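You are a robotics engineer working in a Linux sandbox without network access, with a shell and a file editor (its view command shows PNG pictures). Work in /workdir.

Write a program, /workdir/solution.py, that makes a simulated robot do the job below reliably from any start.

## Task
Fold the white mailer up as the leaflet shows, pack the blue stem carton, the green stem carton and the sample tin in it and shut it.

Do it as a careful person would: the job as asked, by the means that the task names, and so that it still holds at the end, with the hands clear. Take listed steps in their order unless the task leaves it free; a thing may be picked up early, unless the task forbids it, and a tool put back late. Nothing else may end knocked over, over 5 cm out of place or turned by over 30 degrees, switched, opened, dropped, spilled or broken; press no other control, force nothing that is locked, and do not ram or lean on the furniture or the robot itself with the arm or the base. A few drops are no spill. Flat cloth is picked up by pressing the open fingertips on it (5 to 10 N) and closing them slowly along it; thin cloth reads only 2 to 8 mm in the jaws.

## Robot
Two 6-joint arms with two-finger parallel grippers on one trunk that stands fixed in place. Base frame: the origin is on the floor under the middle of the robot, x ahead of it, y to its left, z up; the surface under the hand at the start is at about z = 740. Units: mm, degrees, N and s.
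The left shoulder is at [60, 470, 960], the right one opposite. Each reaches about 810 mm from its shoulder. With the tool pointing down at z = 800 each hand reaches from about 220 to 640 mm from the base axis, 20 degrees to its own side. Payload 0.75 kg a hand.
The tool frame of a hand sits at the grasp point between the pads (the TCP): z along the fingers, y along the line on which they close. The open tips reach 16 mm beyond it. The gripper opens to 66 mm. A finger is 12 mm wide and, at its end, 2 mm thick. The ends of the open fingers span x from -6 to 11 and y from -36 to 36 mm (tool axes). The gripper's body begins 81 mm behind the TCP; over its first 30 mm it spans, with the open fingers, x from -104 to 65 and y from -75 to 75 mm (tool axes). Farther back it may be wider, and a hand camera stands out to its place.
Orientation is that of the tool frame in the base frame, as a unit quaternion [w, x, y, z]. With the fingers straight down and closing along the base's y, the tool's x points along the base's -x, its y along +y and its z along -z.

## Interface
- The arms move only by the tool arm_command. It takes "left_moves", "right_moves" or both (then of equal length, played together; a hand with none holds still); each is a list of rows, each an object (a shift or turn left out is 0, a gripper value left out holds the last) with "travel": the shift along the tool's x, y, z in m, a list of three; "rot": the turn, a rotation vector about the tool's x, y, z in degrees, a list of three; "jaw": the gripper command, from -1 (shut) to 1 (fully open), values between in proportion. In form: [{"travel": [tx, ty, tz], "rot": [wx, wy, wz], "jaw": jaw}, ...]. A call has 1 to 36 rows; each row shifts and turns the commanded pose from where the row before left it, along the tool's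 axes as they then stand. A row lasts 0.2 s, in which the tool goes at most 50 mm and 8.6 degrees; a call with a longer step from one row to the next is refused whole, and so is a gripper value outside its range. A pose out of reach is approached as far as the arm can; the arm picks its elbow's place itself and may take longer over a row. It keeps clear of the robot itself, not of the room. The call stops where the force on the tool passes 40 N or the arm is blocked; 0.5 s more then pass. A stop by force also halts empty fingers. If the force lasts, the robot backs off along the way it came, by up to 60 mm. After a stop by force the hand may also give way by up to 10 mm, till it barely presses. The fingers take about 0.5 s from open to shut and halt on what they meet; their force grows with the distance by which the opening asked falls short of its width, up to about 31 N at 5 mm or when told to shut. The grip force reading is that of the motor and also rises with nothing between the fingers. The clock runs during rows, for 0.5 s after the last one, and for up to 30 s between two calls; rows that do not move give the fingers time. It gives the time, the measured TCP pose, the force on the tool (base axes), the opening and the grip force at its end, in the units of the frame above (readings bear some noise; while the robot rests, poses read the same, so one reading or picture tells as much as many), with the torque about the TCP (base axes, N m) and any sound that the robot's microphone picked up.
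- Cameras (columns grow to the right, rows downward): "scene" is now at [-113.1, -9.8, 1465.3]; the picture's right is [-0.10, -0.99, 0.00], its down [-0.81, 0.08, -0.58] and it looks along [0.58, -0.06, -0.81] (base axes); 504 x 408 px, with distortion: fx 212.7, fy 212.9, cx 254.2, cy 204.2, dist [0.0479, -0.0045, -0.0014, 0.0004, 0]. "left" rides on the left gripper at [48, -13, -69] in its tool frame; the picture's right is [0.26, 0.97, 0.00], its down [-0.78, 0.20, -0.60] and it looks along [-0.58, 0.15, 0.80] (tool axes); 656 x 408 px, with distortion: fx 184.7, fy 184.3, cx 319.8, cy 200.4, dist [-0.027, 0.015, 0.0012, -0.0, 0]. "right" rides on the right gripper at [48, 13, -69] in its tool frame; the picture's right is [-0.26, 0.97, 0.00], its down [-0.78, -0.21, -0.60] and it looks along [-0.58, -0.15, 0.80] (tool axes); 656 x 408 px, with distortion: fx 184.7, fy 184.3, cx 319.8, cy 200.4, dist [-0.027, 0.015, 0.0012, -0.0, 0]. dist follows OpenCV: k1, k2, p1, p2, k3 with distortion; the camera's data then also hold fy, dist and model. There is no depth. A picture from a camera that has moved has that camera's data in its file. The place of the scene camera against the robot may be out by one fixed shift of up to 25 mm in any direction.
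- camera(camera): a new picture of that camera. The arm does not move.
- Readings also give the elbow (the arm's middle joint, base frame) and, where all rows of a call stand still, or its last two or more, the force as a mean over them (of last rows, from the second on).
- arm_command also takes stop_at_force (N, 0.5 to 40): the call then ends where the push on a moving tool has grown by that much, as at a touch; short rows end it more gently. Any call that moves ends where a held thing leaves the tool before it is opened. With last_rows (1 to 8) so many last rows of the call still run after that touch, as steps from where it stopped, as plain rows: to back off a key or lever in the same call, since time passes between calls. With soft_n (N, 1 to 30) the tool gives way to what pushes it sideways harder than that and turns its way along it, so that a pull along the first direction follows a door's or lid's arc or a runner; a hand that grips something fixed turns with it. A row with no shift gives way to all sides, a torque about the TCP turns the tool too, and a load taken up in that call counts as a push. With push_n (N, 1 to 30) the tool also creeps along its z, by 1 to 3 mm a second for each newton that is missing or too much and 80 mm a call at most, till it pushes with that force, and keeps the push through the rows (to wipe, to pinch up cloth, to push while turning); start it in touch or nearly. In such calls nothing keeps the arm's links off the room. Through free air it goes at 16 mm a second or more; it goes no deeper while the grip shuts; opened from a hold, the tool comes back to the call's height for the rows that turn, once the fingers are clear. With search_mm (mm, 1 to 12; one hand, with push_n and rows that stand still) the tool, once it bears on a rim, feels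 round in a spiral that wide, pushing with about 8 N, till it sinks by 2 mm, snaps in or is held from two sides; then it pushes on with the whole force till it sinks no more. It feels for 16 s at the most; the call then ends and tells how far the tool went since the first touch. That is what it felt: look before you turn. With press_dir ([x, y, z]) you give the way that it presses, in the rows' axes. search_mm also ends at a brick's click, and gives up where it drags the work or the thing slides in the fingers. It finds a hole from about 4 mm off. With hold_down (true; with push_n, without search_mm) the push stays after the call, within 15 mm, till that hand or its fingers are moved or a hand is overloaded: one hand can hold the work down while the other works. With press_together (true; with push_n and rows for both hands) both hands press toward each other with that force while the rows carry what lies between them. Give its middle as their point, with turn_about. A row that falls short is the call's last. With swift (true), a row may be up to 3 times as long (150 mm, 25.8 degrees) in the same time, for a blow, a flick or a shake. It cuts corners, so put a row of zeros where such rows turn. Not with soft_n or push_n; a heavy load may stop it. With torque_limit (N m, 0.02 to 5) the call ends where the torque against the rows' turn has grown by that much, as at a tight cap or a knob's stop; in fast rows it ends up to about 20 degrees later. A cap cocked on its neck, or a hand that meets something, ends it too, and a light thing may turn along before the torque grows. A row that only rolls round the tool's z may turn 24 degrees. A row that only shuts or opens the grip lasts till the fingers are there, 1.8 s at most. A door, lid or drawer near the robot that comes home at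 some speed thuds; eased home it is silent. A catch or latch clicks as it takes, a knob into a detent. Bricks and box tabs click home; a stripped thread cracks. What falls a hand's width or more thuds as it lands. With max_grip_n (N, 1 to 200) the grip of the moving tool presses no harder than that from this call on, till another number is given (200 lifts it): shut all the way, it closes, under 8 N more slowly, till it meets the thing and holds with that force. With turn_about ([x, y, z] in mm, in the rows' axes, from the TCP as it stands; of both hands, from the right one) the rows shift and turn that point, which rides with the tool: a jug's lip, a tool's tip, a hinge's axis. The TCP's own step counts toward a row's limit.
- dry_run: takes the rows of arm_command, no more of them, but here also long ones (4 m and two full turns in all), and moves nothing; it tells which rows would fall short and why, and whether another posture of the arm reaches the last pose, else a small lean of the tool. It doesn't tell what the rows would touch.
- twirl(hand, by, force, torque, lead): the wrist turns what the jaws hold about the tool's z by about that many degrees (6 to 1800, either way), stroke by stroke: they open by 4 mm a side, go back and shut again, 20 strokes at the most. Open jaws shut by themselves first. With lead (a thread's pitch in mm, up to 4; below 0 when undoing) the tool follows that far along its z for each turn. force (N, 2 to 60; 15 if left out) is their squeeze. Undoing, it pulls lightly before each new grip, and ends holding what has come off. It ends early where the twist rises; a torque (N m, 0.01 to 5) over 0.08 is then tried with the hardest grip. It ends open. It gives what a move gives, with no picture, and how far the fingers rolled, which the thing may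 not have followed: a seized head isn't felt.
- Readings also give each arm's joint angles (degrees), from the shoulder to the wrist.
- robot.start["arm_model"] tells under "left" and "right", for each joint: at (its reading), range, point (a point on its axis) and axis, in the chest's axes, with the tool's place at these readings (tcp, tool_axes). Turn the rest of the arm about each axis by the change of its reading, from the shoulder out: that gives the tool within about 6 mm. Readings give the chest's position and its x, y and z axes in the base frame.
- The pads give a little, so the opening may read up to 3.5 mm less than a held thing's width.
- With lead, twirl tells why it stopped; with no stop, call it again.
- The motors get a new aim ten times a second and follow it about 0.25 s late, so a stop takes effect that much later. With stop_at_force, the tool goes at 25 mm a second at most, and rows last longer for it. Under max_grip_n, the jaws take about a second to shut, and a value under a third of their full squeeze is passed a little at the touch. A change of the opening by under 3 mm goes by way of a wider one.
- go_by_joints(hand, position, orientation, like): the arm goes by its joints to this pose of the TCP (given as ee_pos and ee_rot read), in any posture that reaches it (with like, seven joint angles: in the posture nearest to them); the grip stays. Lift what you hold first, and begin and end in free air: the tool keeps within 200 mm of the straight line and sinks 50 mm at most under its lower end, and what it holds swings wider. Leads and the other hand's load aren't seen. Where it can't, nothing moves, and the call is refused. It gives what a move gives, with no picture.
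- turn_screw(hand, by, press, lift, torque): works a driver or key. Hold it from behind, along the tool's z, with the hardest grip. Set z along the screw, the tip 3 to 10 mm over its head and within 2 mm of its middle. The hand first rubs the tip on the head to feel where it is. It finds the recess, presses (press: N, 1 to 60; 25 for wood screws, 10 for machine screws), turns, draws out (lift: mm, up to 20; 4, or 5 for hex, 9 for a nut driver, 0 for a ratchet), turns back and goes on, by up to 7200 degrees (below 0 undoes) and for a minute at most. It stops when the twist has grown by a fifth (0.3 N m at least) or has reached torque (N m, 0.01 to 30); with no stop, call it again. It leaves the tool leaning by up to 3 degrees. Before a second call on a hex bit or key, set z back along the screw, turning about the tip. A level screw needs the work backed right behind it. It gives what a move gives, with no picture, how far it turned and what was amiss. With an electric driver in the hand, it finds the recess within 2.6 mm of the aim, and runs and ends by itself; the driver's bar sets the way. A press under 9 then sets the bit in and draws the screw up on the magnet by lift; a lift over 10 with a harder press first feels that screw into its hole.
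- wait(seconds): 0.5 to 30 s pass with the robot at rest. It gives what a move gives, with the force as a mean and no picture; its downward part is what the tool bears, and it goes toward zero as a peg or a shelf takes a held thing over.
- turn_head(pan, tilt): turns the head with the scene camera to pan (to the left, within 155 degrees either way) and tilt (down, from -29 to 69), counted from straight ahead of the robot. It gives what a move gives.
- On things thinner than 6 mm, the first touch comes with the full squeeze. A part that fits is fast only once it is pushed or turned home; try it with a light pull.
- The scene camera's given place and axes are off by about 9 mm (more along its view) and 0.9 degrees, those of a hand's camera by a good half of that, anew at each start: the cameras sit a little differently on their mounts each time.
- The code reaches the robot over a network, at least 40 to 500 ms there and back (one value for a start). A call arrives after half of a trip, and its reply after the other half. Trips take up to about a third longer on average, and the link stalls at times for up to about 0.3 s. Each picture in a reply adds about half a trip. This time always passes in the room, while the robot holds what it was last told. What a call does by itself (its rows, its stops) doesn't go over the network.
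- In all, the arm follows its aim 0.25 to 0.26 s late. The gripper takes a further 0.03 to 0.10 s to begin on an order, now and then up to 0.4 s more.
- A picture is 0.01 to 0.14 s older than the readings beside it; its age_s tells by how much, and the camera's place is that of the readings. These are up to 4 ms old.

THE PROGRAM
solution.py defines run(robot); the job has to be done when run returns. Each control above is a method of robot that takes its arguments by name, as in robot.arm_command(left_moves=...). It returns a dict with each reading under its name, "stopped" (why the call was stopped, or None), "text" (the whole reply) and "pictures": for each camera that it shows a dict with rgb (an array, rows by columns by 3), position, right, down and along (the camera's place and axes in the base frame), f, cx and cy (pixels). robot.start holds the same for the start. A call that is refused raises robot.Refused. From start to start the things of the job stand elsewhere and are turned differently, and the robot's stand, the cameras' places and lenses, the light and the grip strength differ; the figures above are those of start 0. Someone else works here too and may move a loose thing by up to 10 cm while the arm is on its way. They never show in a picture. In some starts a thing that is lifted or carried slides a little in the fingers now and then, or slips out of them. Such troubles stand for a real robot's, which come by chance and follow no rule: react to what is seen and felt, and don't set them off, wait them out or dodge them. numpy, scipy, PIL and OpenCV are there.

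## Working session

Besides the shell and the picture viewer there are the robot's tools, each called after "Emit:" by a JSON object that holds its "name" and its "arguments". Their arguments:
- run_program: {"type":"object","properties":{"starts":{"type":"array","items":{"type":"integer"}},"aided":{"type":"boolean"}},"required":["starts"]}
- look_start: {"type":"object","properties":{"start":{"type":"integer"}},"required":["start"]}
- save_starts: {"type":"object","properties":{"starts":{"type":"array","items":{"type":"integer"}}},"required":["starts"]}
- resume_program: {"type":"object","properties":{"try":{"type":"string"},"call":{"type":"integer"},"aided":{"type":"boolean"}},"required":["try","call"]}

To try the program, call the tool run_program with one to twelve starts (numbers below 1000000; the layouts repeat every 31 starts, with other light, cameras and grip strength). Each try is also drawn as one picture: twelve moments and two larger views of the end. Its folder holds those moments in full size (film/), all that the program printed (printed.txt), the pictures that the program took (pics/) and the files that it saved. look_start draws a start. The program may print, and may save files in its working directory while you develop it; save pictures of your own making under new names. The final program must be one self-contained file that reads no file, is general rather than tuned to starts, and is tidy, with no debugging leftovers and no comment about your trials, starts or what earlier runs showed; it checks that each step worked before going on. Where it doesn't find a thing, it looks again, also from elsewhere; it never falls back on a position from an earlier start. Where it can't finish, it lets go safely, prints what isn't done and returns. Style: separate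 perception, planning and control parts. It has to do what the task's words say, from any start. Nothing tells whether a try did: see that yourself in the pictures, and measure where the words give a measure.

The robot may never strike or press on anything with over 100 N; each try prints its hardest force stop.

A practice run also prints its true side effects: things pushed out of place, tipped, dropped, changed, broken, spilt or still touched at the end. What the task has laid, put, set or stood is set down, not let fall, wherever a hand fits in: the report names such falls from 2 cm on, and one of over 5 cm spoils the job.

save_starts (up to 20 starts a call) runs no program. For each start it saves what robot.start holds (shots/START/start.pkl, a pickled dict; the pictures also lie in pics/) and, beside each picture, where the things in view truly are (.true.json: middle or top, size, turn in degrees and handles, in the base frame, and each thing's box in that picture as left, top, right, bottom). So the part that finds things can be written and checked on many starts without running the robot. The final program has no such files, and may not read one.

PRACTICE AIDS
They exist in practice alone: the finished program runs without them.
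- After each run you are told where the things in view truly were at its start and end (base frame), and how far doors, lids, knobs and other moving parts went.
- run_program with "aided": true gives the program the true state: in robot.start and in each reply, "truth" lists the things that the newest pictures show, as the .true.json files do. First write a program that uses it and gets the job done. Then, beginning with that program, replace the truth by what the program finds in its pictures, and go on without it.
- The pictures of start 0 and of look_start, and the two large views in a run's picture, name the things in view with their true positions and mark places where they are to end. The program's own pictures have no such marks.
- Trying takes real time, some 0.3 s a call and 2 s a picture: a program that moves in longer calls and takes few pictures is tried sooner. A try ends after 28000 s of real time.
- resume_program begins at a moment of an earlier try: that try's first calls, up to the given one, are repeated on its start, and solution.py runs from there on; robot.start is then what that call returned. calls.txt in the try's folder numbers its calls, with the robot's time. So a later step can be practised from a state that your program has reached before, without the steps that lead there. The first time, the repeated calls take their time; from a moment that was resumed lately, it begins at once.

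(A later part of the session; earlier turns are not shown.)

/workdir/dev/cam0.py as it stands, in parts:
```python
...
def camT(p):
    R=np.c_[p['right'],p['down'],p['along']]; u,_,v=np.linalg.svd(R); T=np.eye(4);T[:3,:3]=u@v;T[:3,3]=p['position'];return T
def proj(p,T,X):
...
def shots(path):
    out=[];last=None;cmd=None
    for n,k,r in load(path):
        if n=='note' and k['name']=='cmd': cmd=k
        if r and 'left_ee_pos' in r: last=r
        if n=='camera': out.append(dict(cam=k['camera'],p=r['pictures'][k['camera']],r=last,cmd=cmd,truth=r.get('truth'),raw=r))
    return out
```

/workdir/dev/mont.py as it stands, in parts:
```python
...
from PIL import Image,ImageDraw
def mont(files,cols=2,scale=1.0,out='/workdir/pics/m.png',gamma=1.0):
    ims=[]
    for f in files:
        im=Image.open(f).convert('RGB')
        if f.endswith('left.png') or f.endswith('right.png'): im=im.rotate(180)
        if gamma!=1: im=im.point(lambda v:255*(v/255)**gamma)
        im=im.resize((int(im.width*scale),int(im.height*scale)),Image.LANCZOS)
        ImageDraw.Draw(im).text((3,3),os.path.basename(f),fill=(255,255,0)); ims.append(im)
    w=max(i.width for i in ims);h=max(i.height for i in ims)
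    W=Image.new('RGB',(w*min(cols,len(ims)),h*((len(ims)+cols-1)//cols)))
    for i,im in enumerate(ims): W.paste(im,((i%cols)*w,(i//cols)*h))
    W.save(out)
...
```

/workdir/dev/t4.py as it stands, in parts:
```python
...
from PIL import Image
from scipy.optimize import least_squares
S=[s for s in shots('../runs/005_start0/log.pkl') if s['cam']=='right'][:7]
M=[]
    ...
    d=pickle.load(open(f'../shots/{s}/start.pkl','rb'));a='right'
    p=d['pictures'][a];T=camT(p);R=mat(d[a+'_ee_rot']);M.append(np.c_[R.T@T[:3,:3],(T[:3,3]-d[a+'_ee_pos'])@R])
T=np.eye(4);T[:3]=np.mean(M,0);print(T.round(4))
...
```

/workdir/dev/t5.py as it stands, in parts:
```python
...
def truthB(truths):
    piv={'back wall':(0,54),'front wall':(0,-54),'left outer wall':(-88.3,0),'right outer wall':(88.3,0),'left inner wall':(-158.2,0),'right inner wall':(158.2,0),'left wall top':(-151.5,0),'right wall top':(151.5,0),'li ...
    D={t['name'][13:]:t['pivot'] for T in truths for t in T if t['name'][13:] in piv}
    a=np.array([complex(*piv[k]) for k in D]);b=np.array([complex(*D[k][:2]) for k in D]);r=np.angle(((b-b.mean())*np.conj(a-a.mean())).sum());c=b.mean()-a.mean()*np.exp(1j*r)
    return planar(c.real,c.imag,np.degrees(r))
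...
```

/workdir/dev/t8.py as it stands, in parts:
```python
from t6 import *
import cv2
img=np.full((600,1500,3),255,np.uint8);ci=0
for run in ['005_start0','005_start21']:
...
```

```bash
mkdir -p /workdir/src; cd /workdir/src
cat > 00_head.py <<'E'
"""Fold the white mailer, pack two stem cartons and a tin in it, and shut it.

The file has five parts: models (the card and the arms), perception, control,
planning, and the job itself.  Lengths are in mm, angles in degrees, forces in N.
"""
import cv2
import numpy as np
from scipy.ndimage import gaussian_filter, gaussian_filter1d, map_coordinates
from scipy.optimize import least_squares
from scipy.spatial.transform import Rotation

TABLE_Z = 740.0
HANDS = ("left", "right")
X_AXIS, Y_AXIS, UP = np.eye(3)
RAD = np.pi / 180


class StepFailed(Exception):
    """A step of the job could not be done."""


def unit(v):
    v = np.asarray(v, float)
    return v / np.maximum(np.linalg.norm(v, axis=-1, keepdims=True), 1e-9)


def turn(vector):
    """Rotation matrix of a rotation vector in degrees."""
    return cv2.Rodrigues(np.asarray(vector, float) * RAD)[0]


def turn_vector(matrix):
    return Rotation.from_matrix(matrix).as_rotvec() / RAD


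def pose(position=(0, 0, 0), rotation=np.eye(3)):
    result = np.eye(4)
    result[:3, :3], result[:3, 3] = rotation, position
    return result


def inverse(frame):
    return pose(-frame[:3, 3] @ frame[:3, :3], frame[:3, :3].T)


def apply(frame, points):
    return np.asarray(points, float) @ frame[:3, :3].T + frame[:3, 3]


def nudged(frame, step):
    """The frame shifted by step[:3] and turned in place by step[3:]."""
    return pose(frame[:3, 3] + step[:3], turn(step[3:]) @ frame[:3, :3])


def difference(frame, other):
    """The step that nudges `other` onto `frame`."""
    return np.r_[frame[:3, 3] - other[:3, 3], turn_vector(frame[:3, :3] @ other[:3, :3].T)]


def shifted(frame, shift):
    return pose(frame[:3, 3] + shift, frame[:3, :3])


def heading(angle):
    return np.array([np.cos(angle * RAD), np.sin(angle * RAD), 0.0])


def wrapped(angle, period=360.0):
    return (angle + period / 2) % period - period / 2


def cuboid(xs, ys, zs):
    return np.array([(x, y, z) for x in xs for y in ys for z in zs], float)
E
cat > 10_card.py <<'E'
# ======================================================================
# Models: the mailer
# ======================================================================
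# The mailer's frame lies in the middle of its floor: x to the right, y toward
# the lid, z up.  Outlines and creases are given on the flat blank.

HALF_THICK = 1.5
FLOOR_X, FLOOR_Y, WALL = 88.3, 54.0, 63.0
EAR_X, INNER_X, LID_X = 84.8, 81.6, 77.0
LID_LENGTH, TUCK_LENGTH, INNER_LENGTH = 105.3, 57.0, 61.8
SIDE = {"left": -1, "right": 1}


class Panel:
    """A rigid panel that turns about its crease with its parent; 90 is folded."""

    def __init__(self, parent, pivot, axis, outline):
        self.parent = parent
        self.pivot, self.axis = np.r_[pivot, 0.0], np.r_[axis, 0.0]
        outline = np.array(outline, float)
        anticlockwise = cv2.contourArea(outline.astype(np.float32), True) > 0
        self.outline = outline if anticlockwise else outline[::-1]
        hull = cv2.convexHull(self.outline.astype(np.float32))[:, 0].astype(float)
        self.normals = unit(np.roll(hull, -1, 0) - hull)[:, ::-1] * (1, -1)
        self.offsets = (self.normals * hull).sum(1)

    def outside_by(self, points):
        return (points[..., :2] @ self.normals.T - self.offsets).max(-1)


def build_panels():
    def both_halves(half):
        return half + [(-x, y) for x, y in reversed(half)]

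    lid_y = FLOOR_Y + WALL
    tuck_y = lid_y + LID_LENGTH
    panels = {
        "floor": Panel(None, (0, 0), (0, 0), both_halves([(FLOOR_X, -FLOOR_Y), (FLOOR_X, FLOOR_Y)])),
        "front": Panel("floor", (0, -FLOOR_Y), (-1, 0), both_halves(
            [(3.5, -107), (8.5, -111), (10.5, -117), (EAR_X, -117), (EAR_X, -FLOOR_Y)])),
        "back": Panel("floor", (0, FLOOR_Y), (1, 0), both_halves([(EAR_X, FLOOR_Y), (EAR_X, lid_y)])),
        "lid": Panel("back", (0, lid_y), (1, 0), both_halves([(LID_X, lid_y), (LID_X, tuck_y)])),
        "tuck": Panel("lid", (0, tuck_y), (1, 0), both_halves(
            [(73, tuck_y), (72.3, 262), (65.6, 273.6), (55, 279.2)])),
    }
    ear = [(EAR_X, 57.2), (131, 57.2), (135.1, 61), (135.1, 99.2), (110, 113.7), (EAR_X, 115.3)]
    wing = [(LID_X, 119), (88, 121.7), (100, 127.9), (111, 137.1), (122, 150.3), (131.2, 164),
            (131.2, 196.8), (LID_X, 215.4)]
    strips = [("outer", "floor", FLOOR_X, 55.6, 151.5, 55.6), ("top", "outer", 151.5, 51.8, 158.2, 51.6),
              ("inner", "top", 158.2, 51.6, 220.0, 48.7)]
    for side, sign in SIDE.items():
        axis = (0, -sign)
        for wall, way in (("front", -1), ("back", 1)):
            panels[f"{side} {wall} ear"] = Panel(wall, (sign * EAR_X, 0), axis, np.multiply(ear, (sign, way)))
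        panels[f"{side} wing"] = Panel("lid", (sign * LID_X, 0), axis, np.multiply(wing, (sign, 1)))
        for name, parent, x0, y0, x1, y1 in strips:
            outline = np.multiply([(x0, -y0), (x1, -y1), (x1, y1), (x0, y0)], (sign, 1))
            parent = parent if parent == "floor" else f"{side} {parent}"
            panels[f"{side} {name}"] = Panel(parent, (sign * x0, 0), axis, outline)
    return panels


PANELS = build_panels()
SLOTS = [np.array([(-2.3, -11.2), (-2.3, 11.2), (2.3, 11.2), (2.3, -11.2)]) + (x, y)
         for x in (-81.9, 81.9) for y in (-28.4, 28.4)]
PLACE = ("x", "y", "z", "roll", "pitch", "yaw")
CREASES = tuple(PANELS)[1:]
FREEDOMS = PLACE + CREASES


class Mailer(dict):
    """Where the mailer lies and how far each of its creases is folded."""

    def __init__(self, values=()):
        super().__init__(dict.fromkeys(FREEDOMS, 0.0), z=TABLE_Z + HALF_THICK)
        self.update(values)

    def changed(self, values):
        return Mailer({**self, **values})

    @property
    def frame(self):
        rotation = turn((self["roll"], self["pitch"], 0)) @ turn(UP * self["yaw"])
        return pose((self["x"], self["y"], self["z"]), rotation)

    def panel_frames(self):
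        """For each panel, the map from the flat blank to the world."""
        frames = {"floor": self.frame}
        for name in CREASES:
            panel = PANELS[name]
            rotation = turn(panel.axis * self[name])
            frames[name] = frames[panel.parent] @ pose(panel.pivot - rotation @ panel.pivot, rotation)
        return frames
E
cat > 20_arm.py <<'E'
# ======================================================================
# Models: the arms
# ======================================================================
# A hand's pose is that of its tool frame moved to the middle of the fingertips.

JOINT_AXES = np.array([UP, Y_AXIS, Y_AXIS, X_AXIS, Y_AXIS, X_AXIS])
LINKS = np.array([(0, 0, 0), (59.55, 0, 300), (200, 0, 0), (100, 0, 0), (69.74, 0, 0), (130, 0, 0)], float)
JOINT_RANGE = np.array([(-170, 170), (-100, 69), (-78, 86), (-170, 170), (-102, 123), (-172, 172)], float)
FLANGE_TO_TOOL = turn(Y_AXIS * 90)
TOOL_TO_TIP = pose((3.0, 0.0, 16.0))
FULL_OPENING = 66.0

FINGER_WEDGE = np.array([(x * half, y, z) for half, ys, z in ((4.9, (0, 1), 0), (18, (0, 22), -55))
                         for x in (-1, 1) for y in ys], float)
FINGER_ROOT = cuboid((-18, 26), (0, 29), (-97, -52))
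HAND_BODY = [cuboid((-26, 32), (-75, 75), (-128, -97)), cuboid((-25, 25), (-30, 30), (-216, -128)),
             cuboid((-107, -25), (-24, 24), (-145, -97)), cuboid((35, 62), (-28, 28), (-112, -80))]


def finger_blocks(opening):
    """Convex blocks of both fingers, in the hand's frame."""
    return [(block + (0, opening / 2, 0)) * (1, side, 1)
            for block in (FINGER_WEDGE, FINGER_ROOT) for side in (-1, 1)]


class ArmModel:
    """Kinematics of one arm, as its motors read it and as it truly is."""

    # Joint offsets, shift and lean of the base, link lengths, shift and turn of the camera.
    ERROR_SPREAD = np.array([1.5, 1.5, 1.5, 3, 1.5, 1.5, 3, 3, 3, .5, .5, 1, 1, 5, 5, 5, .5, .5, .5])

    def __init__(self, shoulder, camera_mount):
        self.shoulder = np.array(shoulder, float)
        self.camera_mount = camera_mount
        self.errors = np.zeros(len(self.ERROR_SPREAD))

    def chain(self, joints, errors=None):
        """The hand's pose, and a point on each joint's axis with the axis."""
        errors = self.errors if errors is None else errors
        point, rotation = self.shoulder + errors[6:9], turn((errors[9], errors[10], 0))
        stretch = (1, 1 + errors[11] / 306, 1 + errors[12] / 200, 1, 1, 1)
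        points, axes = [], []
        for axis, link, angle, scale in zip(JOINT_AXES, LINKS, joints + errors[:6], stretch):
            points.append(point)
            axes.append(rotation @ axis)
            rotation = rotation @ turn(axis * angle)
            point = point + rotation @ link * scale
        return pose(point, rotation @ FLANGE_TO_TOOL) @ TOOL_TO_TIP, np.array(points), np.array(axes)

    def hand(self, joints, errors=None):
        return self.chain(joints, errors)[0]

    def tool_as_read(self, joints):
        return self.hand(joints, 0 * self.errors) @ inverse(TOOL_TO_TIP)

    def mount(self, errors=None):
        return nudged(self.camera_mount, (self.errors if errors is None else errors)[13:])

    def camera(self, joints, errors=None):
        return self.hand(joints, errors) @ self.mount(errors)

    def jacobian(self, joints, errors=None):
        hand, points, axes = self.chain(joints, errors)
        return hand, np.r_[np.cross(axes, hand[:3, 3] - points).T * RAD, axes.T]

    def solve(self, target, joints, errors=None):
        """Joints near the given ones that put the hand at the target, or None."""
        for _ in range(40):
            hand, jacobian = self.jacobian(joints, errors)
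            miss = difference(target, hand)
            if np.abs(miss).max() < 0.01:
                return joints
            step = np.linalg.solve(jacobian.T @ jacobian + 1e-4 * np.eye(6), jacobian.T @ miss)
            joints = joints + step * min(1, 20 / np.abs(step).max())
        return None

    def posture(self, target):
        """The elbow-up joints for a hand pose, or None where it is out of reach."""
        flange = target[:3, :3] @ FLANGE_TO_TOOL.T
        wrist = (target @ inverse(TOOL_TO_TIP))[:3, 3] - flange @ LINKS[4:].sum(0) - self.shoulder
        upper, fore, span = np.linalg.norm(LINKS[1]), LINKS[2:4, 0].sum(), np.linalg.norm(wrist)
        if not 150 < span < upper + fore:
            return None
        rise = np.arcsin(wrist[2] / span)
        upper_rise = rise + np.arccos((upper ** 2 + span ** 2 - fore ** 2) / (2 * upper * span))
        fore_rise = rise - np.arccos((fore ** 2 + span ** 2 - upper ** 2) / (2 * fore * span))
        waist = np.arctan2(wrist[1], wrist[0]) / RAD
        shoulder = (np.arctan2(LINKS[1, 2], LINKS[1, 0]) - upper_rise) / RAD
        rest = (turn(UP * waist) @ turn(-Y_AXIS * fore_rise / RAD)).T @ flange
        wrist_joints = np.array([np.arctan2(rest[1, 0], -rest[2, 0]), np.arccos(np.clip(rest[0, 0], -1, 1)),
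                                 np.arctan2(rest[0, 1], rest[0, 2])]) / RAD
        joints = self.solve(target, np.r_[waist, shoulder, -fore_rise / RAD - shoulder, wrist_joints] - self.errors[:6])
        return joints if joints is not None and self.margin(joints) >= 0 else None

    @staticmethod
    def margin(joints):
        """How far the joints are from the ends of their ranges."""
        return min((joints - JOINT_RANGE[:, 0]).min(), (JOINT_RANGE[:, 1] - joints).min())

    def weight_torques(self, joints):
        """Torque (N m) of the arm's own weight about each joint."""
        hand, points, axes = self.chain(joints)
        masses = [(1, 0.8, 0.3 * points[1] + 0.7 * points[2]), (2, 0.8, (points[2] + points[3]) / 2),
                  (3, 0.32, (points[3] + points[4]) / 2), (4, 0.41, (points[4] + 2 * points[5]) / 3),
                  (5, 0.7, apply(hand, (-21, 0, -108)))]
        torques = np.zeros(6)
        for joint, mass, centre in masses:
            moments = np.cross(centre - points[:joint + 1], -UP * mass * 0.00981)
            torques[:joint + 1] += (moments * axes[:joint + 1]).sum(1)
        return torques

    def blocks(self, joints, opening):
        """Convex blocks of the fingers, the hand and the arm, in the world."""
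        hand, points, _ = self.chain(joints)
        ball = 40 * np.r_[np.eye(3), -np.eye(3), unit(cuboid((-1, 1), (-1, 1), (-1, 1)))]
        limbs = [np.r_[points[2] + ball, points[4] + ball], np.r_[points[1] + 1.8 * ball, points[2] + 1.8 * ball]]
        return [apply(hand, block) for block in finger_blocks(opening) + HAND_BODY] + limbs
E
cat > 30_vision.py <<'E'
# ======================================================================
# Perception: pictures, and the mailer's edges in them
# ======================================================================


def reported_camera(picture):
    left, _, right = np.linalg.svd(np.c_[picture["right"], picture["down"], picture["along"]])
    return pose(picture["position"], left @ right)


class View:
    """A picture with its camera's place and a mask of what the robot hides."""

    def __init__(self, picture, camera, spread):
        self.rgb = np.asarray(picture["rgb"])
        self.shade = np.log(gaussian_filter(self.rgb.mean(2), 0.6) + 40)
        self.focal = np.array([picture["f"], picture.get("fy", picture["f"])])
        self.centre = np.array([picture["cx"], picture["cy"]])
        self.distortion = np.array(picture.get("dist", np.zeros(5)), float)
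        self.camera = camera
        self.spread = np.repeat(spread, 3).astype(float)
        self.robot_depth = np.full(self.shade.shape, np.inf, np.float32)

    def pixels(self, points, camera=None):
        local = apply(inverse(self.camera if camera is None else camera), points)
        depth = np.maximum(local[..., 2], np.hypot(local[..., 0], local[..., 1]) / 2.6 + 1e-6)
        x, y = local[..., 0] / depth, local[..., 1] / depth
        k1, k2, p1, p2, k3 = self.distortion
        r2 = x * x + y * y
        radial = 1 + r2 * (k1 + r2 * (k2 + r2 * k3))
        return np.stack([x * radial + 2 * p1 * x * y + p2 * (r2 + 2 * x * x),
                         y * radial + 2 * p2 * x * y + p1 * (r2 + 2 * y * y)], -1) * self.focal + self.centre

    def hide(self, blocks, margin=3):
        """Note convex blocks of the robot that may stand in front of things."""
        share = np.linspace(0, 1, 9)[:, None, None, None]
        for block in blocks:
            points = (share * block[:, None] + (1 - share) * block[None]).reshape(-1, 3)
            local = apply(inverse(self.camera), points)
            ahead = local[:, 2] > 1
            if ahead.sum() < 3:
                continue
            hull = cv2.convexHull(np.round(self.pixels(points[ahead])).astype(np.int32))
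            cover = cv2.fillConvexPoly(np.zeros(self.shade.shape, np.uint8), hull, 1)
            cover = cv2.polylines(cover, [hull], True, 1, 2 * margin) > 0
            self.robot_depth[cover] = np.minimum(self.robot_depth[cover], np.linalg.norm(local[ahead], axis=1).min())

    def shows(self, points, camera=None):
        """Which points lie in the picture and not behind the robot."""
        camera = self.camera if camera is None else camera
        column, row = np.moveaxis(np.round(self.pixels(points, camera)).astype(int), -1, 0)
        height, width = self.shade.shape
        inside = (column > 2) & (column < width - 3) & (row > 2) & (row < height - 3)
        depth = self.robot_depth[row.clip(0, height - 1), column.clip(0, width - 1)]
        return inside & (np.linalg.norm(points - camera[:3, 3], axis=-1) < depth)

    def across(self, points, along, outward, camera=None):
        """Pixels of edge points, and the edges' outward normals in the picture."""
        pixels = self.pixels(points, camera)
        normals = unit(self.pixels(points + along, camera) - pixels)[:, ::-1] * (1, -1)
        flip = np.sign(((self.pixels(points + outward, camera) - pixels) * normals).sum(1))
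        return pixels, normals * flip[:, None]


def sample(image, pixels):
    return map_coordinates(image, [pixels[..., 1], pixels[..., 0]], order=1, mode="nearest")


def outline_samples(outline, spacing):
    """Points along a closed anticlockwise outline, with their tangents and outward normals."""
    points, tangents = [], []
    for start, end in zip(outline, np.roll(outline, -1, 0)):
        count = max(1, round(np.linalg.norm(end - start) / spacing))
        points += [start + (end - start) * (index + 0.5) / count for index in range(count)]
        tangents += [unit(end - start)] * count
    points, tangents = (np.pad(np.array(part), ((0, 0), (0, 1))) for part in (points, tangents))
    return points, tangents, np.cross(tangents, UP)


class CardEdges:
    """Sample points on the cut edges and creases of all panels."""

    def __init__(self, spacing=3.5):
        parts = []
        for index, (name, panel) in enumerate(PANELS.items()):
            joined = [other for key, other in PANELS.items() if key == panel.parent or other.parent == name]
            for outline in [panel.outline] + (SLOTS if name == "floor" else []):
                points, along, outward = outline_samples(outline, spacing)
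                crease = np.any([other.outside_by(points + 0.5 * outward) < 0 for other in joined], 0)
                parts.append((points, along, outward, crease, np.full(len(points), index)))
        self.points, self.along, self.outward, self.crease, self.panel = map(np.concatenate, zip(*parts))
        self.moved_by = np.zeros((len(PANELS), len(CREASES)), bool)
        for index, name in enumerate(PANELS):
            while name != "floor":
                self.moved_by[index, CREASES.index(name)] = True
                name = PANELS[name].parent

    def seen(self, frames, view, camera):
        """The samples that a camera sees, on the faces turned toward it."""
        own = np.array(list(frames.values()))[self.panel]
        along, outward, points = (np.einsum("nij,nj->ni", own[:, :3, :3], part)
                                  for part in (self.along, self.outward, self.points))
        points = points + own[:, :3, 3]
        facing = (unit(camera[:3, 3] - points) * own[:, :3, 2]).sum(1)
        points = points + own[:, :3, 2] * (HALF_THICK * np.sign(facing))[:, None]
        index = np.flatnonzero(view.shows(points, camera) & (np.abs(facing) > 0.12) & ~self.crease)
        index = index[~behind_card(frames, camera[:3, 3], points[index], self.panel[index])]
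        return index, points[index], along[index], outward[index]


def behind_card(frames, eye, points, own_panel=-1):
    """Which points a panel of the mailer hides from the eye."""
    hidden = np.zeros(len(points), bool)
    for index, (name, frame) in enumerate(frames.items()):
        start, ends = apply(inverse(frame), eye), apply(inverse(frame), points)
        crossing = np.flatnonzero((ends[:, 2] * start[2] < 0) & (own_panel != index))
        hits = start + (ends[crossing] - start) * (start[2] / (start[2] - ends[crossing, 2]))[:, None]
        hidden[crossing] |= PANELS[name].outside_by(hits) < 1.0
    return hidden


EDGES = CardEdges()


def find_steps(view, pixels, normals, reach):
    """Along each normal, the offset and strength of the best step from light to dark."""
    pitch = 0.25 if reach < 5 else 0.5
    offsets = np.arange(-reach - 1, reach + 1.01, pitch)
    profiles = np.exp(sample(view.shade, pixels[:, None] + normals[:, None] * offsets[:, None]))
    slopes = -gaussian_filter1d(profiles, 0.5 / pitch, axis=1, order=1, mode="nearest") / pitch
    slopes /= profiles.max(1, keepdims=True)
    peaks = np.zeros_like(slopes)
    peaks[:, 1:-1] = slopes[:, 1:-1] * (slopes[:, 1:-1] >= np.maximum(slopes[:, :-2], slopes[:, 2:]))
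    best = (np.sqrt(peaks.clip(0, 0.12)) * np.exp(-0.4 * (offsets / reach) ** 2)).argmax(1)
    return offsets[best], peaks[np.arange(len(best)), best]


def pull_on_points(view, camera, points, normals):
    """How far each pixel moves along its normal when its point moves along x, y and z."""
    pixels = view.pixels(points, camera)
    return np.stack([((view.pixels(points + 0.1 * axis, camera) - pixels) * normals).sum(1) * 10
                     for axis in np.eye(3)], 1)


class Fit:
    """The mailer's model, and the cameras' places, drawn onto the edges in some views."""

    def __init__(self, views, guess, spread, reaches=(10, 7, 5, 3, 2, 2)):
        self.views, self.mailer = views, Mailer(guess)
        self.camera_steps = np.zeros((len(views), 6))
        self.guess = np.array([guess[name] for name in FREEDOMS])
        spreads = [[spread.get(name, 1e-3) for name in FREEDOMS]] + [view.spread for view in views]
        self.prior = np.concatenate(spreads) ** -2.0
        for reach in reaches:
            self.improve(reach)

    @property
    def cameras(self):
        return [nudged(view.camera, step) for view, step in zip(self.views, self.camera_steps)]

    def improve(self, reach):
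        count = len(FREEDOMS)
        values = np.array([self.mailer[name] for name in FREEDOMS])
        self.information = np.diag(self.prior)
        gradient = -self.prior * np.r_[values - self.guess, self.camera_steps.ravel()]
        frames = self.mailer.panel_frames()
        pivots = np.array([apply(frames[name], PANELS[name].pivot) for name in CREASES])
        axes = np.array([frames[name][:3, :3] @ PANELS[name].axis for name in CREASES])
        self.expected, self.found = np.zeros((2, len(PANELS)))
        for number, (view, camera) in enumerate(zip(self.views, self.cameras)):
            index, points, along, outward = EDGES.seen(frames, view, camera)
            if len(index) == 0:
                continue
            pixels, normals = view.across(points, along, outward, camera)
            offsets, strength = find_steps(view, pixels, normals, reach)
            pull = pull_on_points(view, camera, points, normals)
            rows = np.zeros((len(index), len(self.prior)))
            rows[:, :6] = np.c_[pull, np.cross(points - frames["floor"][:3, 3], pull)]
            swing = np.einsum("nkj,nj->nk", np.cross(axes, points[:, None] - pivots), pull)
            rows[:, 6:count] = swing * EDGES.moved_by[EDGES.panel[index]]
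            rows[:, 3:count] *= RAD
            first = count + 6 * number
            rows[:, first:first + 6] = -np.c_[pull, np.cross(points - camera[:3, 3], pull) * RAD]
            scale = max(0.5, reach / 3)
            weights = np.clip(strength / 0.05, 0, 1) / (1 + (offsets / scale) ** 2) ** 2 / (2 * scale) ** 2
            self.information += rows.T @ (rows * weights[:, None])
            gradient += rows.T @ (weights * offsets)
            self.expected += np.bincount(EDGES.panel[index], minlength=len(PANELS))
            self.found += np.bincount(EDGES.panel[index], (strength > 0.02) & (np.abs(offsets) < 1.3), len(PANELS))
        step = np.linalg.solve(self.information, gradient)
        self.mailer = Mailer(zip(FREEDOMS, values + step[:count]))
        self.camera_steps += step[count:].reshape(-1, 6)

    @property
    def agreement(self):
        """The share of the edges in view that lie where the model has them."""
        return self.found.sum() / max(self.expected.sum(), 1)


def slopes_of(image, blur):
    """The image's gradient, with strong edges levelled off."""
    slopes = np.array([gaussian_filter(image, blur, order=order) for order in ((0, 1), (1, 0))]) * blur
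    return slopes / (np.hypot(*slopes) + 0.04)


def find_flat_blank(view):
    """Search the whole table for the outline of the flat blank."""
    cell, half = 4.0, 75
    xs, ys = np.arange(-100, 950, cell), np.arange(-800, 650, cell)
    grid = np.stack([*np.meshgrid(xs, ys), np.full((len(ys), len(xs)), TABLE_Z)], -1)
    slopes = (slopes_of(sample(view.shade, view.pixels(grid)), 1.5) * view.shows(grid)).astype(np.float32)
    beside = EDGES.points + 5 * EDGES.outward
    free = np.all([panel.outside_by(beside) > 0 for panel in PANELS.values()], 0)
    found = []
    for yaw in np.arange(-180, 180, 3.0):
        cells = np.round(EDGES.points[free] @ turn(UP * yaw).T / cell).astype(int) + half
        pattern = np.zeros((2, 2 * half + 1, 2 * half + 1), np.float32)
        pattern[:, cells[:, 1], cells[:, 0]] = -(EDGES.outward[free] @ turn(UP * yaw).T)[:, :2].T
        score = sum(cv2.matchTemplate(slope, part, cv2.TM_CCORR) for slope, part in zip(slopes, pattern))
        row, column = np.unravel_index(score.argmax(), score.shape)
        found.append((score.max() / np.hypot(*pattern).sum(), xs[column + half], ys[row + half], yaw))
    _, x, y, yaw = max(found)
    return Fit([view], Mailer({"x": x, "y": y, "yaw": yaw}), {"x": 50, "y": 50, "yaw": 10}, (5, 4, 3, 2, 2))


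def locate_camera(view, mailer):
    """Find where a hand's camera truly is from the flat blank that it sees."""
    _, points, along, outward = EDGES.seen(mailer.panel_frames(), view, view.camera)
    slopes = slopes_of(view.shade, 2.5) * np.isinf(view.robot_depth)
    _, normals = view.across(points, along, outward)
    angles = np.arange(-2.4, 2.5, 0.4) * view.spread[3]

    def score(step):
        pixels = view.pixels(points[::2], nudged(view.camera, step))
        return -sum(sample(slope, pixels) @ normal for slope, normal in zip(slopes, normals[::2].T))

    view.camera = nudged(view.camera, max((np.r_[0, 0, 0, view.camera[:3, :3] @ lean]
                                           for lean in cuboid(angles, angles, angles[::3])), key=score))
    view.spread = np.repeat((20.0, 5.0), 3)
    return Fit([view], mailer, {}, (14, 10, 8, 6, 4, 3, 2, 2))


def locate_fingers(views, mount, opening):
    """Find a camera's place on its hand from the outline of the open fingertips."""
    near, far = np.array([4.85, 0, 0]), np.array([-4.85, 0, 0])
    edges = [(near, near + (7.2, 11.9, -30), (1, 1, 0.5)), (far, far + (-10.7, 2.8, -30), (-1, -1, 0)),
             (near, far, (0, -1, 1))]
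    samples = [((start + (end - start) * share + (0, opening / 2, 0)) * (1, side, 1),
                unit(end - start) * (1, side, 1), np.multiply(outward, (1, side, 1)))
               for start, end, outward in edges for side in (-1, 1) for share in np.linspace(0.15, 0.85, 10)]
    points, along, outward = map(np.array, zip(*samples))
    view = views[0].with_shade(np.percentile([other.shade for other in views], 80, axis=0))
    slopes = slopes_of(view.shade, 2.0)
    _, normals = view.across(points, along, -outward, mount)
    shifts = cuboid(*[np.arange(-15, 15.1, 1.0)] * 3)
    pixels = view.pixels(points - shifts[:, None], mount)
    scores = -sum(sample(slope, pixels) @ normal for slope, normal in zip(slopes, normals.T))
    step = np.r_[shifts[scores.argmax()], 0, 0, 0]
    prior = np.repeat((20.0, 1.0), 3) ** -2
    for reach in (4, 3, 2, 2):
        camera = nudged(mount, step)
        pixels, normals = view.across(points, along, -outward, camera)
        offsets, strength = find_steps(view, pixels, normals, reach)
        pull = pull_on_points(view, camera, points, normals)
        rows = -np.c_[pull, np.cross(points - camera[:3, 3], pull) * RAD]
        weights = np.clip(strength / 0.05, 0, 1) / (1 + offsets ** 2) ** 2
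        information = rows.T @ (rows * weights[:, None]) + np.diag(prior)
        step += np.linalg.solve(information, rows.T @ (weights * offsets) - prior * step)
    return nudged(mount, step), information, weights.mean()


class Calibration:
    """Learns both arms' errors from where their cameras were found to be."""

    def __init__(self, models, mailer):
        self.models, self.mailer, self.first_guess = models, mailer, mailer
        self.sightings, self.mounts = [], {}

    @staticmethod
    def weight(information, floor):
        covariance = np.linalg.inv(information) + np.diag(np.repeat(floor, 3) ** 2)
        return np.linalg.cholesky(np.linalg.inv(covariance)).T

    def add_sighting(self, hand, joints, fit):
        on_blank = inverse(fit.mailer.frame) @ fit.cameras[0]
        self.sightings.append((hand, joints, on_blank, self.weight(fit.information[-6:, -6:], (0.3, 0.08))))

    def add_mount(self, hand, mount, information):
        self.mounts[hand] = mount, self.weight(information, (0.1, 0.02))

    def unpack(self, values):
        place = {name: self.first_guess[name] + value for name, value in zip(("x", "y", "yaw"), values)}
        return self.first_guess.changed(place), dict(zip(HANDS, values[3:].reshape(2, -1)))

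    def misfit(self, values):
        mailer, errors = self.unpack(values)
        frame = mailer.frame
        parts = [values[:3] / (20, 20, 3)] + [errors[hand] / ArmModel.ERROR_SPREAD for hand in HANDS]
        parts += [weight @ difference(self.models[hand].mount(errors[hand]), mount)
                  for hand, (mount, weight) in self.mounts.items()]
        parts += [weight @ difference(self.models[hand].camera(joints, errors[hand]), frame @ on_blank)
                  for hand, joints, on_blank, weight in self.sightings]
        return np.concatenate(parts)

    def solve(self):
        """Update the arms' models and the blank's place; give each sighting's misfit."""
        place = [self.mailer[name] - self.first_guess[name] for name in ("x", "y", "yaw")]
        start = np.concatenate([place] + [self.models[hand].errors for hand in HANDS])
        result = least_squares(lambda step: self.misfit(start + step - 10), np.full(len(start), 10.0),
                               loss="soft_l1", f_scale=3, max_nfev=8, ftol=1e-3)
        self.mailer, errors = self.unpack(start + result.x - 10)
        for hand in HANDS:
            self.models[hand].errors = errors[hand]
        return np.sqrt((result.fun[-6 * len(self.sightings):].reshape(-1, 6) ** 2).mean(1))
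E
python3 - <<'E'
import re
s=open('30_vision.py').read()
s=s.replace('''    def pixels(self, points, camera=None):''','''    def with_shade(self, shade):
        other = copy.copy(self)
        other.shade = shade
        return other

    def pixels(self, points, camera=None):''',1)
s=s.replace('''        start = np.concatenate([place] + [self.models[hand].errors for hand in HANDS])
        result = least_squares(lambda step: self.misfit(start + step - 10), np.full(len(start), 10.0),
                               loss="soft_l1", f_scale=3, max_nfev=8, ftol=1e-3)
        self.mailer, errors = self.unpack(start + result.x - 10)
''','''        values = np.concatenate([place] + [self.models[hand].errors for hand in HANDS])
        for tolerance in (np.inf, 6, 3):
            misfit = self.misfit(values)
            rows = np.array([self.misfit(values + 0.01 * axis) - misfit for axis in np.eye(len(values))]).T * 100
            weights = 1 / np.sqrt(1 + (misfit / tolerance) ** 2)
            values -= np.linalg.lstsq(rows * weights[:, None], misfit * weights, rcond=None)[0]
        self.mailer, errors = self.unpack(values)
''').replace("result.fun[","self.misfit(values)[")
open('30_vision.py','w').write(s)
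s=open('00_head.py').read()
s=s.replace("import cv2\n","import copy\n\nimport cv2\n").replace("from scipy.optimize import least_squares\n","")
open('00_head.py','w').write(s)
E
cat > 40_control.py <<'E'
# ======================================================================
# Control: soft arms that follow paths of the true fingertips
# ======================================================================

JOINT_STIFFNESS = np.array([4.0, 4.6, 4.0, 0.8, 1.5, 0.5])  # N m per degree
ROWS_PER_CALL = 36
FAST, STEADY, SLOW = 36.0, 12.0, 5.0  # mm per row


def reported_tool(reply, hand):
    w, x, y, z = reply[f"{hand}_ee_rot"]
    return pose(reply[f"{hand}_ee_pos"], Rotation.from_quat((x, y, z, w)).as_matrix())


class Arm:
    """One arm's readings and commands; it aims ahead of the sag and friction of its joints."""

    def __init__(self, hand, start):
        self.name = hand
        shoulder = np.add(start["chest position"], start["arm_model"][hand]["point"][1])
        mount = inverse(reported_tool(start, hand) @ TOOL_TO_TIP) @ reported_camera(start["pictures"][hand])
        self.model = ArmModel(shoulder, mount)
        self.mirror = np.sign(start["arm_model"][hand]["axis"][0][2])
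        # How far each joint rests beyond its aim after it went down (first row) or up.
        self.lag_table = np.array([(0.18, 0.0, 0.55, 0.4, 0.45, 0.3), (-0.18, 0.5, -0.3, -0.2, -0.15, -0.3)])
        self.lag_samples = []
        self.read(start)
        self.restart()

    def read(self, reply):
        waist, shoulder, _, elbow, roll, pitch, twist = reply[f"{self.name}_joint angles"]
        joints = np.array([waist * self.mirror, shoulder, elbow - 90, roll * self.mirror, pitch, twist * self.mirror])
        hand, jacobian = self.model.jacobian(joints, 0 * self.model.errors)
        miss = difference(reported_tool(reply, self.name) @ TOOL_TO_TIP, hand)
        self.joints = joints + np.linalg.solve(jacobian.T @ jacobian + 4 * np.eye(6), jacobian.T @ miss)
        self.opening = reply[f"{self.name}_grip_width"]

    def restart(self):
        """Take the measured pose as the commanded one, as the robot does after a stop."""
        self.aim, self.goal = self.joints.copy(), self.joints.copy()
        self.way, self.push = np.zeros(6), np.zeros(3)

    @property
    def pose(self):
        return self.model.hand(self.joints)

    @property
    def goal_pose(self):
        return self.model.hand(self.goal)

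    def lifting_lag(self, joints):
        return np.array([0, 0.25 * self.model.weight_torques(joints)[1], 0, 0, 0, 0])

    def learn_lag(self):
        """Refine the lag table after a move through free air."""
        lag = self.joints - self.aim - self.lifting_lag(self.joints) * (self.way < 0)
        self.lag_samples = self.lag_samples or [self.lag_table.copy()] * 2
        self.lag_samples.append(np.where([self.way < -0.99, self.way > 0.99], lag, np.nan))
        middle = np.nanmedian(self.lag_samples, 0)
        self.lag_table = np.nanmean(np.clip(self.lag_samples, middle - 0.5, middle + 0.5), 0)

    def row_to(self, joints, push):
        """The command row that brings the arm to these joints while it pushes with a force."""
        self.way = np.clip(self.way + (joints - self.goal) / 0.08, -1, 1)
        down, up = self.lag_table[0] + self.lifting_lag(joints), self.lag_table[1]
        lag = (up + down) / 2 + self.way * (up - down) / 2
        torques = self.model.jacobian(joints)[1][:3].T @ push / RAD / 1000
        aim = joints - lag + torques / JOINT_STIFFNESS
        step = inverse(self.model.tool_as_read(self.aim)) @ self.model.tool_as_read(aim)
        self.aim, self.goal, self.push = aim, joints, push
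        return {"travel": (step[:3, 3] / 1000).tolist(), "rot": turn_vector(step[:3, :3]).tolist()}


class Hands:
    """Moves one hand or both along straight lines between poses."""

    def __init__(self, robot):
        self.robot = robot
        self.arms = {hand: Arm(hand, robot.start) for hand in HANDS}
        self.heard = []

    def __getitem__(self, hand):
        return self.arms[hand]

    def take(self, reply):
        for arm in self.arms.values():
            arm.read(reply)
        return reply

    def send(self, rows, **options):
        """Play rows for one hand or both; tell whether they ran to their end."""
        count = len(next(iter(rows.values())))
        for first in range(0, count, ROWS_PER_CALL):
            moves = {f"{hand}_moves": part[first:first + ROWS_PER_CALL] for hand, part in rows.items()}
            if self.take(self.robot.arm_command(**moves, **options))["stopped"]:
                for hand in rows:
                    self[hand].restart()
                return False
        return True

    def play(self, joint_paths, opening=None, push=None, **options):
        rows = {}
        for hand, path in joint_paths.items():
            arm = self[hand]
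            pushes = np.linspace(arm.push, np.zeros(3) if push is None else push, min(len(path), 3) + 1)
            rows[hand] = [arm.row_to(joints, pushes[min(index + 1, len(pushes) - 1)])
                          for index, joints in enumerate(path)]
            if opening is not None:
                rows[hand][0]["jaw"] = float(np.clip(2 * opening / FULL_OPENING - 1, -1, 1))
        return self.send(rows, **options)

    def follow(self, paths, pace=STEADY, **options):
        """Lead the hands through their lists of poses, reaching each pose together."""
        joint_paths = {hand: [self[hand].goal] for hand in paths}
        for targets in zip(*paths.values()):
            starts = [self[hand].model.hand(joint_paths[hand][-1]) for hand in paths]
            steps = [difference(target, start) for target, start in zip(targets, starts)]
            count = int(max(max(np.linalg.norm(step[:3]) / pace, np.linalg.norm(step[3:]) / 4.5) for step in steps)) + 1
            for hand, start, step in zip(paths, starts, steps):
                for index in range(1, count + 1):
                    joints = self[hand].model.solve(nudged(start, step * index / count), joint_paths[hand][-1])
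                    if joints is None or ArmModel.margin(joints) < -1:
                        raise StepFailed(f"the {hand} hand cannot reach that far")
                    joint_paths[hand].append(joints)
        return self.play({hand: path[1:] for hand, path in joint_paths.items()}, **options)

    def move(self, hand, *poses, **options):
        return self.follow({hand: poses}, **options)

    def swing(self, targets, **options):
        """Go through free air to the given poses, each joint turning evenly."""
        ends = {hand: self[hand].model.posture(target) for hand, target in targets.items()}
        count = 1
        for hand, end in ends.items():
            if end is None:
                raise StepFailed(f"the {hand} hand cannot reach that far")
            poses = [self[hand].model.hand(joints) for joints in np.linspace(self[hand].goal, end, 9)]
            for step in map(difference, poses[1:], poses):
                count = max(count, 8 * np.linalg.norm(step[:3]) / 28, 8 * np.linalg.norm(step[3:]) / 4.5)
        done = self.play({hand: np.linspace(self[hand].goal, end, int(count) + 2)[1:] for hand, end in ends.items()},
                         **options)
        if done:
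            self.rest()
            for hand in targets:
                self[hand].learn_lag()
        return done

    def rest(self, seconds=0.5):
        return self.take(self.robot.wait(seconds=seconds))

    def grip(self, hand, opening, **options):
        jaw = float(np.clip(2 * opening / FULL_OPENING - 1, -1, 1))
        return self.send({hand: [{"jaw": jaw}, {}]}, **options)
E
cat > 50_plan.py <<'E'
# ======================================================================
# Planning
# ======================================================================


def attitude(along, camera_side):
    """The hand's rotation with the fingers along one direction and its camera toward another."""
    z = unit(along)
    y = unit(np.cross(z, camera_side))
    return np.c_[np.cross(y, z), y, z]


def parking_pose(hand):
    return pose((330, -SIDE[hand] * 400, TABLE_Z + 240), attitude(-UP, -X_AXIS))


def survey_poses(model, mailer, count=9):
    """Poses from which a hand's camera sees the flat blank, chosen to reveal the arm's errors."""
    middle = apply(mailer.frame, (0, 40, 0))
    outward = unit((middle - model.shoulder) * (1, 1, 0))
    sideways = np.cross(UP, outward)
    random = np.random.default_rng(0)
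    options = []
    for _ in range(3000):
        lean, sway, twist, ahead, aside, height = random.uniform((-.4, -.8, -170, -130, -130, 70),
                                                                 (1.1, .8, 170, 100, 130, 160))
        rotation = attitude(lean * outward + sway * sideways - UP, -outward) @ turn(UP * twist)
        target = pose(middle + ahead * outward + aside * sideways + height * UP, rotation)
        camera = target @ model.camera_mount
        sight = camera[:3, :3] @ unit((0, -0.25, 1))
        if sight[2] > -0.7 or sight @ unit(middle - camera[:3, 3]) < 0.93:
            continue
        joints = model.posture(target)
        if joints is not None and model.margin(joints) > 8 and joints[4] > 20:
            effects = [difference(model.camera(joints, errors), camera)
                       for errors in model.errors + np.diag(ArmModel.ERROR_SPREAD) * 0.1]
            options.append((target, joints, np.array(effects) * 10 / np.repeat((0.5, 0.15), 3)))
        if len(options) == 80:
            break
    information, chosen = np.eye(len(ArmModel.ERROR_SPREAD)), []
    for _ in range(min(count, len(options))):
        gains = [np.linalg.slogdet(information + effects @ effects.T)[1] for _, _, effects in options]
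        chosen.append(options.pop(int(np.argmax(gains))))
        information = information + chosen[-1][2] @ chosen[-1][2].T
    return [target for target, joints, _ in sorted(chosen, key=lambda option: option[1][5])]
E
cat > 60_job.py <<'E'
# ======================================================================
# The job
# ======================================================================


class Workplace:
    """The robot's hands and cameras, and what it knows of the mailer."""

    def __init__(self, robot):
        self.robot = robot
        self.hands = Hands(robot)
        self.mailer = None
        self.scene_step = np.zeros(6)

    def view(self, camera, spread=(0.5, 0.15)):
        picture = self.robot.camera(camera=camera)["pictures"][camera]
        if camera == "scene":
            view = View(picture, nudged(reported_camera(picture), self.scene_step), spread)
        else:
            view = View(picture, self.hands[camera].model.camera(self.hands[camera].joints), spread)
        for hand, arm in self.hands.arms.items():
            blocks = arm.model.blocks(arm.joints, arm.opening)
            view.hide(blocks[:4] if hand == camera else blocks)
        return view

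    def calibrate(self):
        self.hands.swing({hand: parking_pose(hand) for hand in HANDS}, opening=FULL_OPENING)
        self.hands.take(self.robot.turn_head(pan=-10, tilt=52))
        scene = self.view("scene", (9, 0.9))
        fit = find_flat_blank(scene)
        print('scene', fit.agreement, fit.mailer)
        calibration = Calibration({hand: self.hands[hand].model for hand in HANDS}, fit.mailer)
        for hand in ("right", "left"):
            arm, views = self.hands[hand], []
            for target in survey_poses(arm.model, calibration.mailer):
                self.hands.swing({hand: target})
                known = sum(sighting[0] == hand for sighting in calibration.sightings)
                views.append(self.view(hand, (10, 4 if known < 3 else 1.5)))
                fit = locate_camera(views[-1], calibration.mailer)
                print(hand, round(fit.agreement, 2), fit.found.sum())
                if fit.agreement > 0.6 and fit.found.sum() > 100:
                    calibration.add_sighting(hand, arm.joints, fit)
                    calibration.solve()
            mount, information, agreement = locate_fingers(views, arm.model.camera_mount, arm.opening)
            print('fingers', agreement, difference(mount, arm.model.camera_mount), arm.model.errors[13:])
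            calibration.add_mount(hand, mount, information)
            print(calibration.solve(), arm.model.errors)
            self.hands.swing({hand: parking_pose(hand)})
        self.mailer = calibration.mailer
        fit = locate_camera(scene, self.mailer)
        self.scene_step = difference(fit.cameras[0], scene.reported)
        print('scene', fit.agreement, self.scene_step, self.mailer)
E
sed -i 's/        self.camera = camera$/        self.camera, self.reported = camera, reported_camera(picture)/' 30_vision.py
cd ..; cat > dev/dv.py <<'E'
"""dev harness: loads src/*.py as module `sol`, logs calls, keeps checkpoints"""
import sys,glob,types,pickle,os,time,numpy as np
np.set_printoptions(suppress=True,linewidth=200,precision=2)
sol=types.ModuleType('sol');sys.modules['sol']=sol
for f in sorted(glob.glob('/workdir/src/*.py')): exec(compile(open(f).read(),f,'exec'),sol.__dict__)
globals().update({k:v for k,v in sol.__dict__.items() if not k.startswith('__')})
def load(p):
    out=[];f=open(p,'rb')
    while True:
        try: out.append(pickle.load(f))
        except EOFError: return out
class Log:
    def __init__(s,robot,n=0):
        s.r=robot; s.start=robot.start; s.Refused=robot.Refused; s.f=open('log.pkl','wb'); pickle.dump(('start',{},robot.start),s.f); s.last=robot.start; s.n=n; s.truth={}; s.w=None; s.fresh=set()
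    def note(s,name,**k):
        pickle.dump(('note',dict(name=name,n=s.n,**k),None),s.f); s.f.flush()
    def __getattr__(s,n):
        def f(**k):
            r=getattr(s.r,n)(**k); s.n+=1; pickle.dump((n,dict(k,n=s.n),r),s.f); s.f.flush()
            if 'left_ee_pos' in r: s.last=r
            if r.get('stopped'): P('STOP',s.n,r['stopped'])
            for l in r['text'].split('\n'):
                if n!='camera' and not l.startswith(('time','left_','right_','chest','head','left joints','right joints')): P('  >>',s.n,l)
            if r.get('truth'):
                s.fresh={t['name'] for t in r['truth']}; s.truth.update({t['name']:t for t in r['truth']})
            return r
        return f
_out=None
def P(*a):
    global _out
    if _out is None: _out=open('out.txt','w')
    def f(x):
        if isinstance(x,dict): return '{'+', '.join(f'{short(k)} {v:.1f}' if isinstance(v,(float,int)) else f'{k} {v}' for k,v in x.items() if not isinstance(v,(float,int)) or abs(v)>.25)+'}'
        if isinstance(x,float): return f'{x:.2f}'
        return x
    print(*map(f,a),file=_out,flush=True)
def short(k): return k.replace('left ','L').replace('right ','R').replace('front ear','fe').replace('back ear','be')
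TN={'front':'front wall','back':'back wall','lid':'lid','tuck':'tuck flap'}
for s_ in HANDS: TN.update({f'{s_} front ear':f'{s_} front ear',f'{s_} back ear':f'{s_} back ear',f'{s_} wing':f'{s_} lid wing',f'{s_} outer':f'{s_} outer wall',f'{s_} top':f'{s_} wall top',f'{s_} inner':f'{s_} inner wall'})
def true_state(T,only=None):
    m={}
    if 'white mailer' in T:
        t=T['white mailer'];m.update(x=t['centre'][0],y=t['centre'][1],yaw=t['yaw'],dz=t['centre'][2]-741.5 if t['centre'][2]>742 else 0,tilt=t['tilt'])
    for k,n in TN.items():
        n='white mailer '+n
        if n in T and (only is None or n in only): m[k]=T[n]['now']
    return m
def tell(w,label=''):
    r=w.robot;P(r.n,label,'t',r.last['time'],true_state(r.truth,r.fresh))
    r.note('state',label=label,truth=true_state(r.truth),mailer=dict(w.mailer or {}),arms={h:(a.model,a.joints,a.opening) for h,a in w.hands.arms.items()})
def tips(w,*hs):
    B=inverse(w.mailer.frame)
    for h in hs or HANDS: P('    ',h,'tip',(B@w.hands[h].pose)[:3,3].round(1),'goal',(B@w.hands[h].goal_pose)[:3,3].round(1),'F',(B[:3,:3]@w.robot.last[h+'_contact_force']).round(),'w',w.hands[h].opening)
def save(w,label=''):
    r=w.robot;w.robot=w.hands.robot=None
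    os.makedirs('/workdir/ck',exist_ok=True) if os.access('/workdir',os.W_OK) else 0
    pickle.dump((w,r.n,r.truth,r.last['time']),open(f'ck_{r.n}.pkl','wb'));w.robot=w.hands.robot=r;P('CHECKPOINT',label,os.path.basename(os.getcwd()),r.n)
def begin(robot,ck=None):
    sol.print=P
    if ck is None: w=sol.Workplace(Log(robot))
    else:
        w,n,T,t=pickle.load(open(f'/workdir/runs/{ck[0]}/ck_{ck[1]}.pkl','rb'));w.robot=w.hands.robot=Log(robot,n);w.robot.truth=T
        if 'left_ee_pos' in robot.start:
            j=w.hands['right'].joints;w.hands.take(robot.start);P('resumed',t,robot.start['time'],abs(j-w.hands['right'].joints).max())
    return w
_view=sol.Workplace.view
def view(self,camera,*a,**k):
    v=_view(self,camera,*a,**k);r=self.robot
    r.note('view',cam=camera,camera=v.camera,spread=v.spread,truth=true_state(r.truth),fresh=true_state(r.truth,r.fresh),mailer=dict(self.mailer or {}),arms={h:(a.model,a.joints,a.opening) for h,a in self.hands.arms.items()});return v
sol.Workplace.view=view
E
cat > solution.py <<'E'
import sys; sys.path.insert(0,'/workdir/dev')
from dv import *
def run(robot):
    w=begin(robot); w.calibrate(); w.hands.rest(); tell(w); save(w)
    for h in HANDS: P(w.hands[h].lag_table)
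E
cat > dev/t9.py <<'E'
from dv import *
import json
for s in range(31):
    d=pickle.load(open(f'/workdir/shots/{s}/start.pkl','rb'));p=d['pictures']['scene']
    v=View(p,reported_camera(p),(9,.9))
    for h in HANDS:
        a=Arm(h,d);v.hide(a.model.blocks(a.joints,66))
    t0=time.time();f=find_flat_blank(v);t=json.load(open(f'/workdir/shots/{s}/pics/000_scene.true.json'))['things'][0]
    print(s,round(f.agreement,2),np.round([f.mailer['x']-t['centre'][0],f.mailer['y']-t['centre'][1],f.mailer['yaw']-t['yaw']]),end=' | ')
t0=time.time();print(len(survey_poses(a.model,f.mailer)),time.time()-t0)
E
cd dev; time python3 t9.py
```

```text
0 0.94 [-3.  3.  1.] | 1 0.83 [-1.  6.  0.] | 2 0.98 [-16.   7.   0.] | 3 0.93 [-21. -30.  -0.] | 4 0.97 [ 9.  3. -0.] | 5 0.94 [-1. -3. -1.] | 6 0.9 [ 4. -1. -0.] | 7 0.99 [-1. 19.  0.] | 8 0.93 [17.  0. -0.] | 9 0.99 [-15.  -1.  -0.] | 10 0.87 [  2. -18.  -0.] | 11 0.89 [15. -2.  0.] | 12 0.96 [  4. -10.  -1.] | 13 0.85 [ 4. 12.  1.] | 14 0.98 [-6. -7. -1.] | 15 0.94 [ 6. -9. -1.] | 16 0.92 [15.  8.  1.] | 17 0.99 [5. 3. 1.] | 18 0.88 [-21.  -6.  -1.] | 19 0.94 [16.  1. -0.] | 20 0.97 [-5. 17. -1.] | 21 0.98 [ 18. -12.   0.] | 22 0.87 [ -9. -16.  -0.] | 23 0.97 [ 15. -10.   0.] | 24 0.94 [ 2. 12.  0.] | 25 0.86 [21.  7. -0.] | 26 0.99 [10.  5. -0.] | 27 0.95 [-3.  2. -1.] | 28 0.91 [ 6. 13.  0.] | 29 0.94 [-17.  13.   1.] | 30 0.96 [20. 20.  1.] | 9 0.2579770088195801
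real	0m10.532s
user	0m10.240s
sys	0m0.330s
```

```bash
cd /workdir; python3 - <<'E'
s=open('src/30_vision.py').read()
s=s.replace("angles = np.arange(-2.4, 2.5, 0.4) * view.spread[3]","angles = np.arange(-2.5 * view.spread[3], 2.51 * view.spread[3], 1.25)").replace("angles[::3]))","(-6, -3, 0, 3, 6)))")
open('src/30_vision.py','w').write(s)
s=open('src/60_job.py').read()
s=s.replace("(10, 4 if known < 3 else 1.5)","(10, 6 if known < 3 else 2)")
open('src/60_job.py','w').write(s)
E
```

```text
(no output)
```

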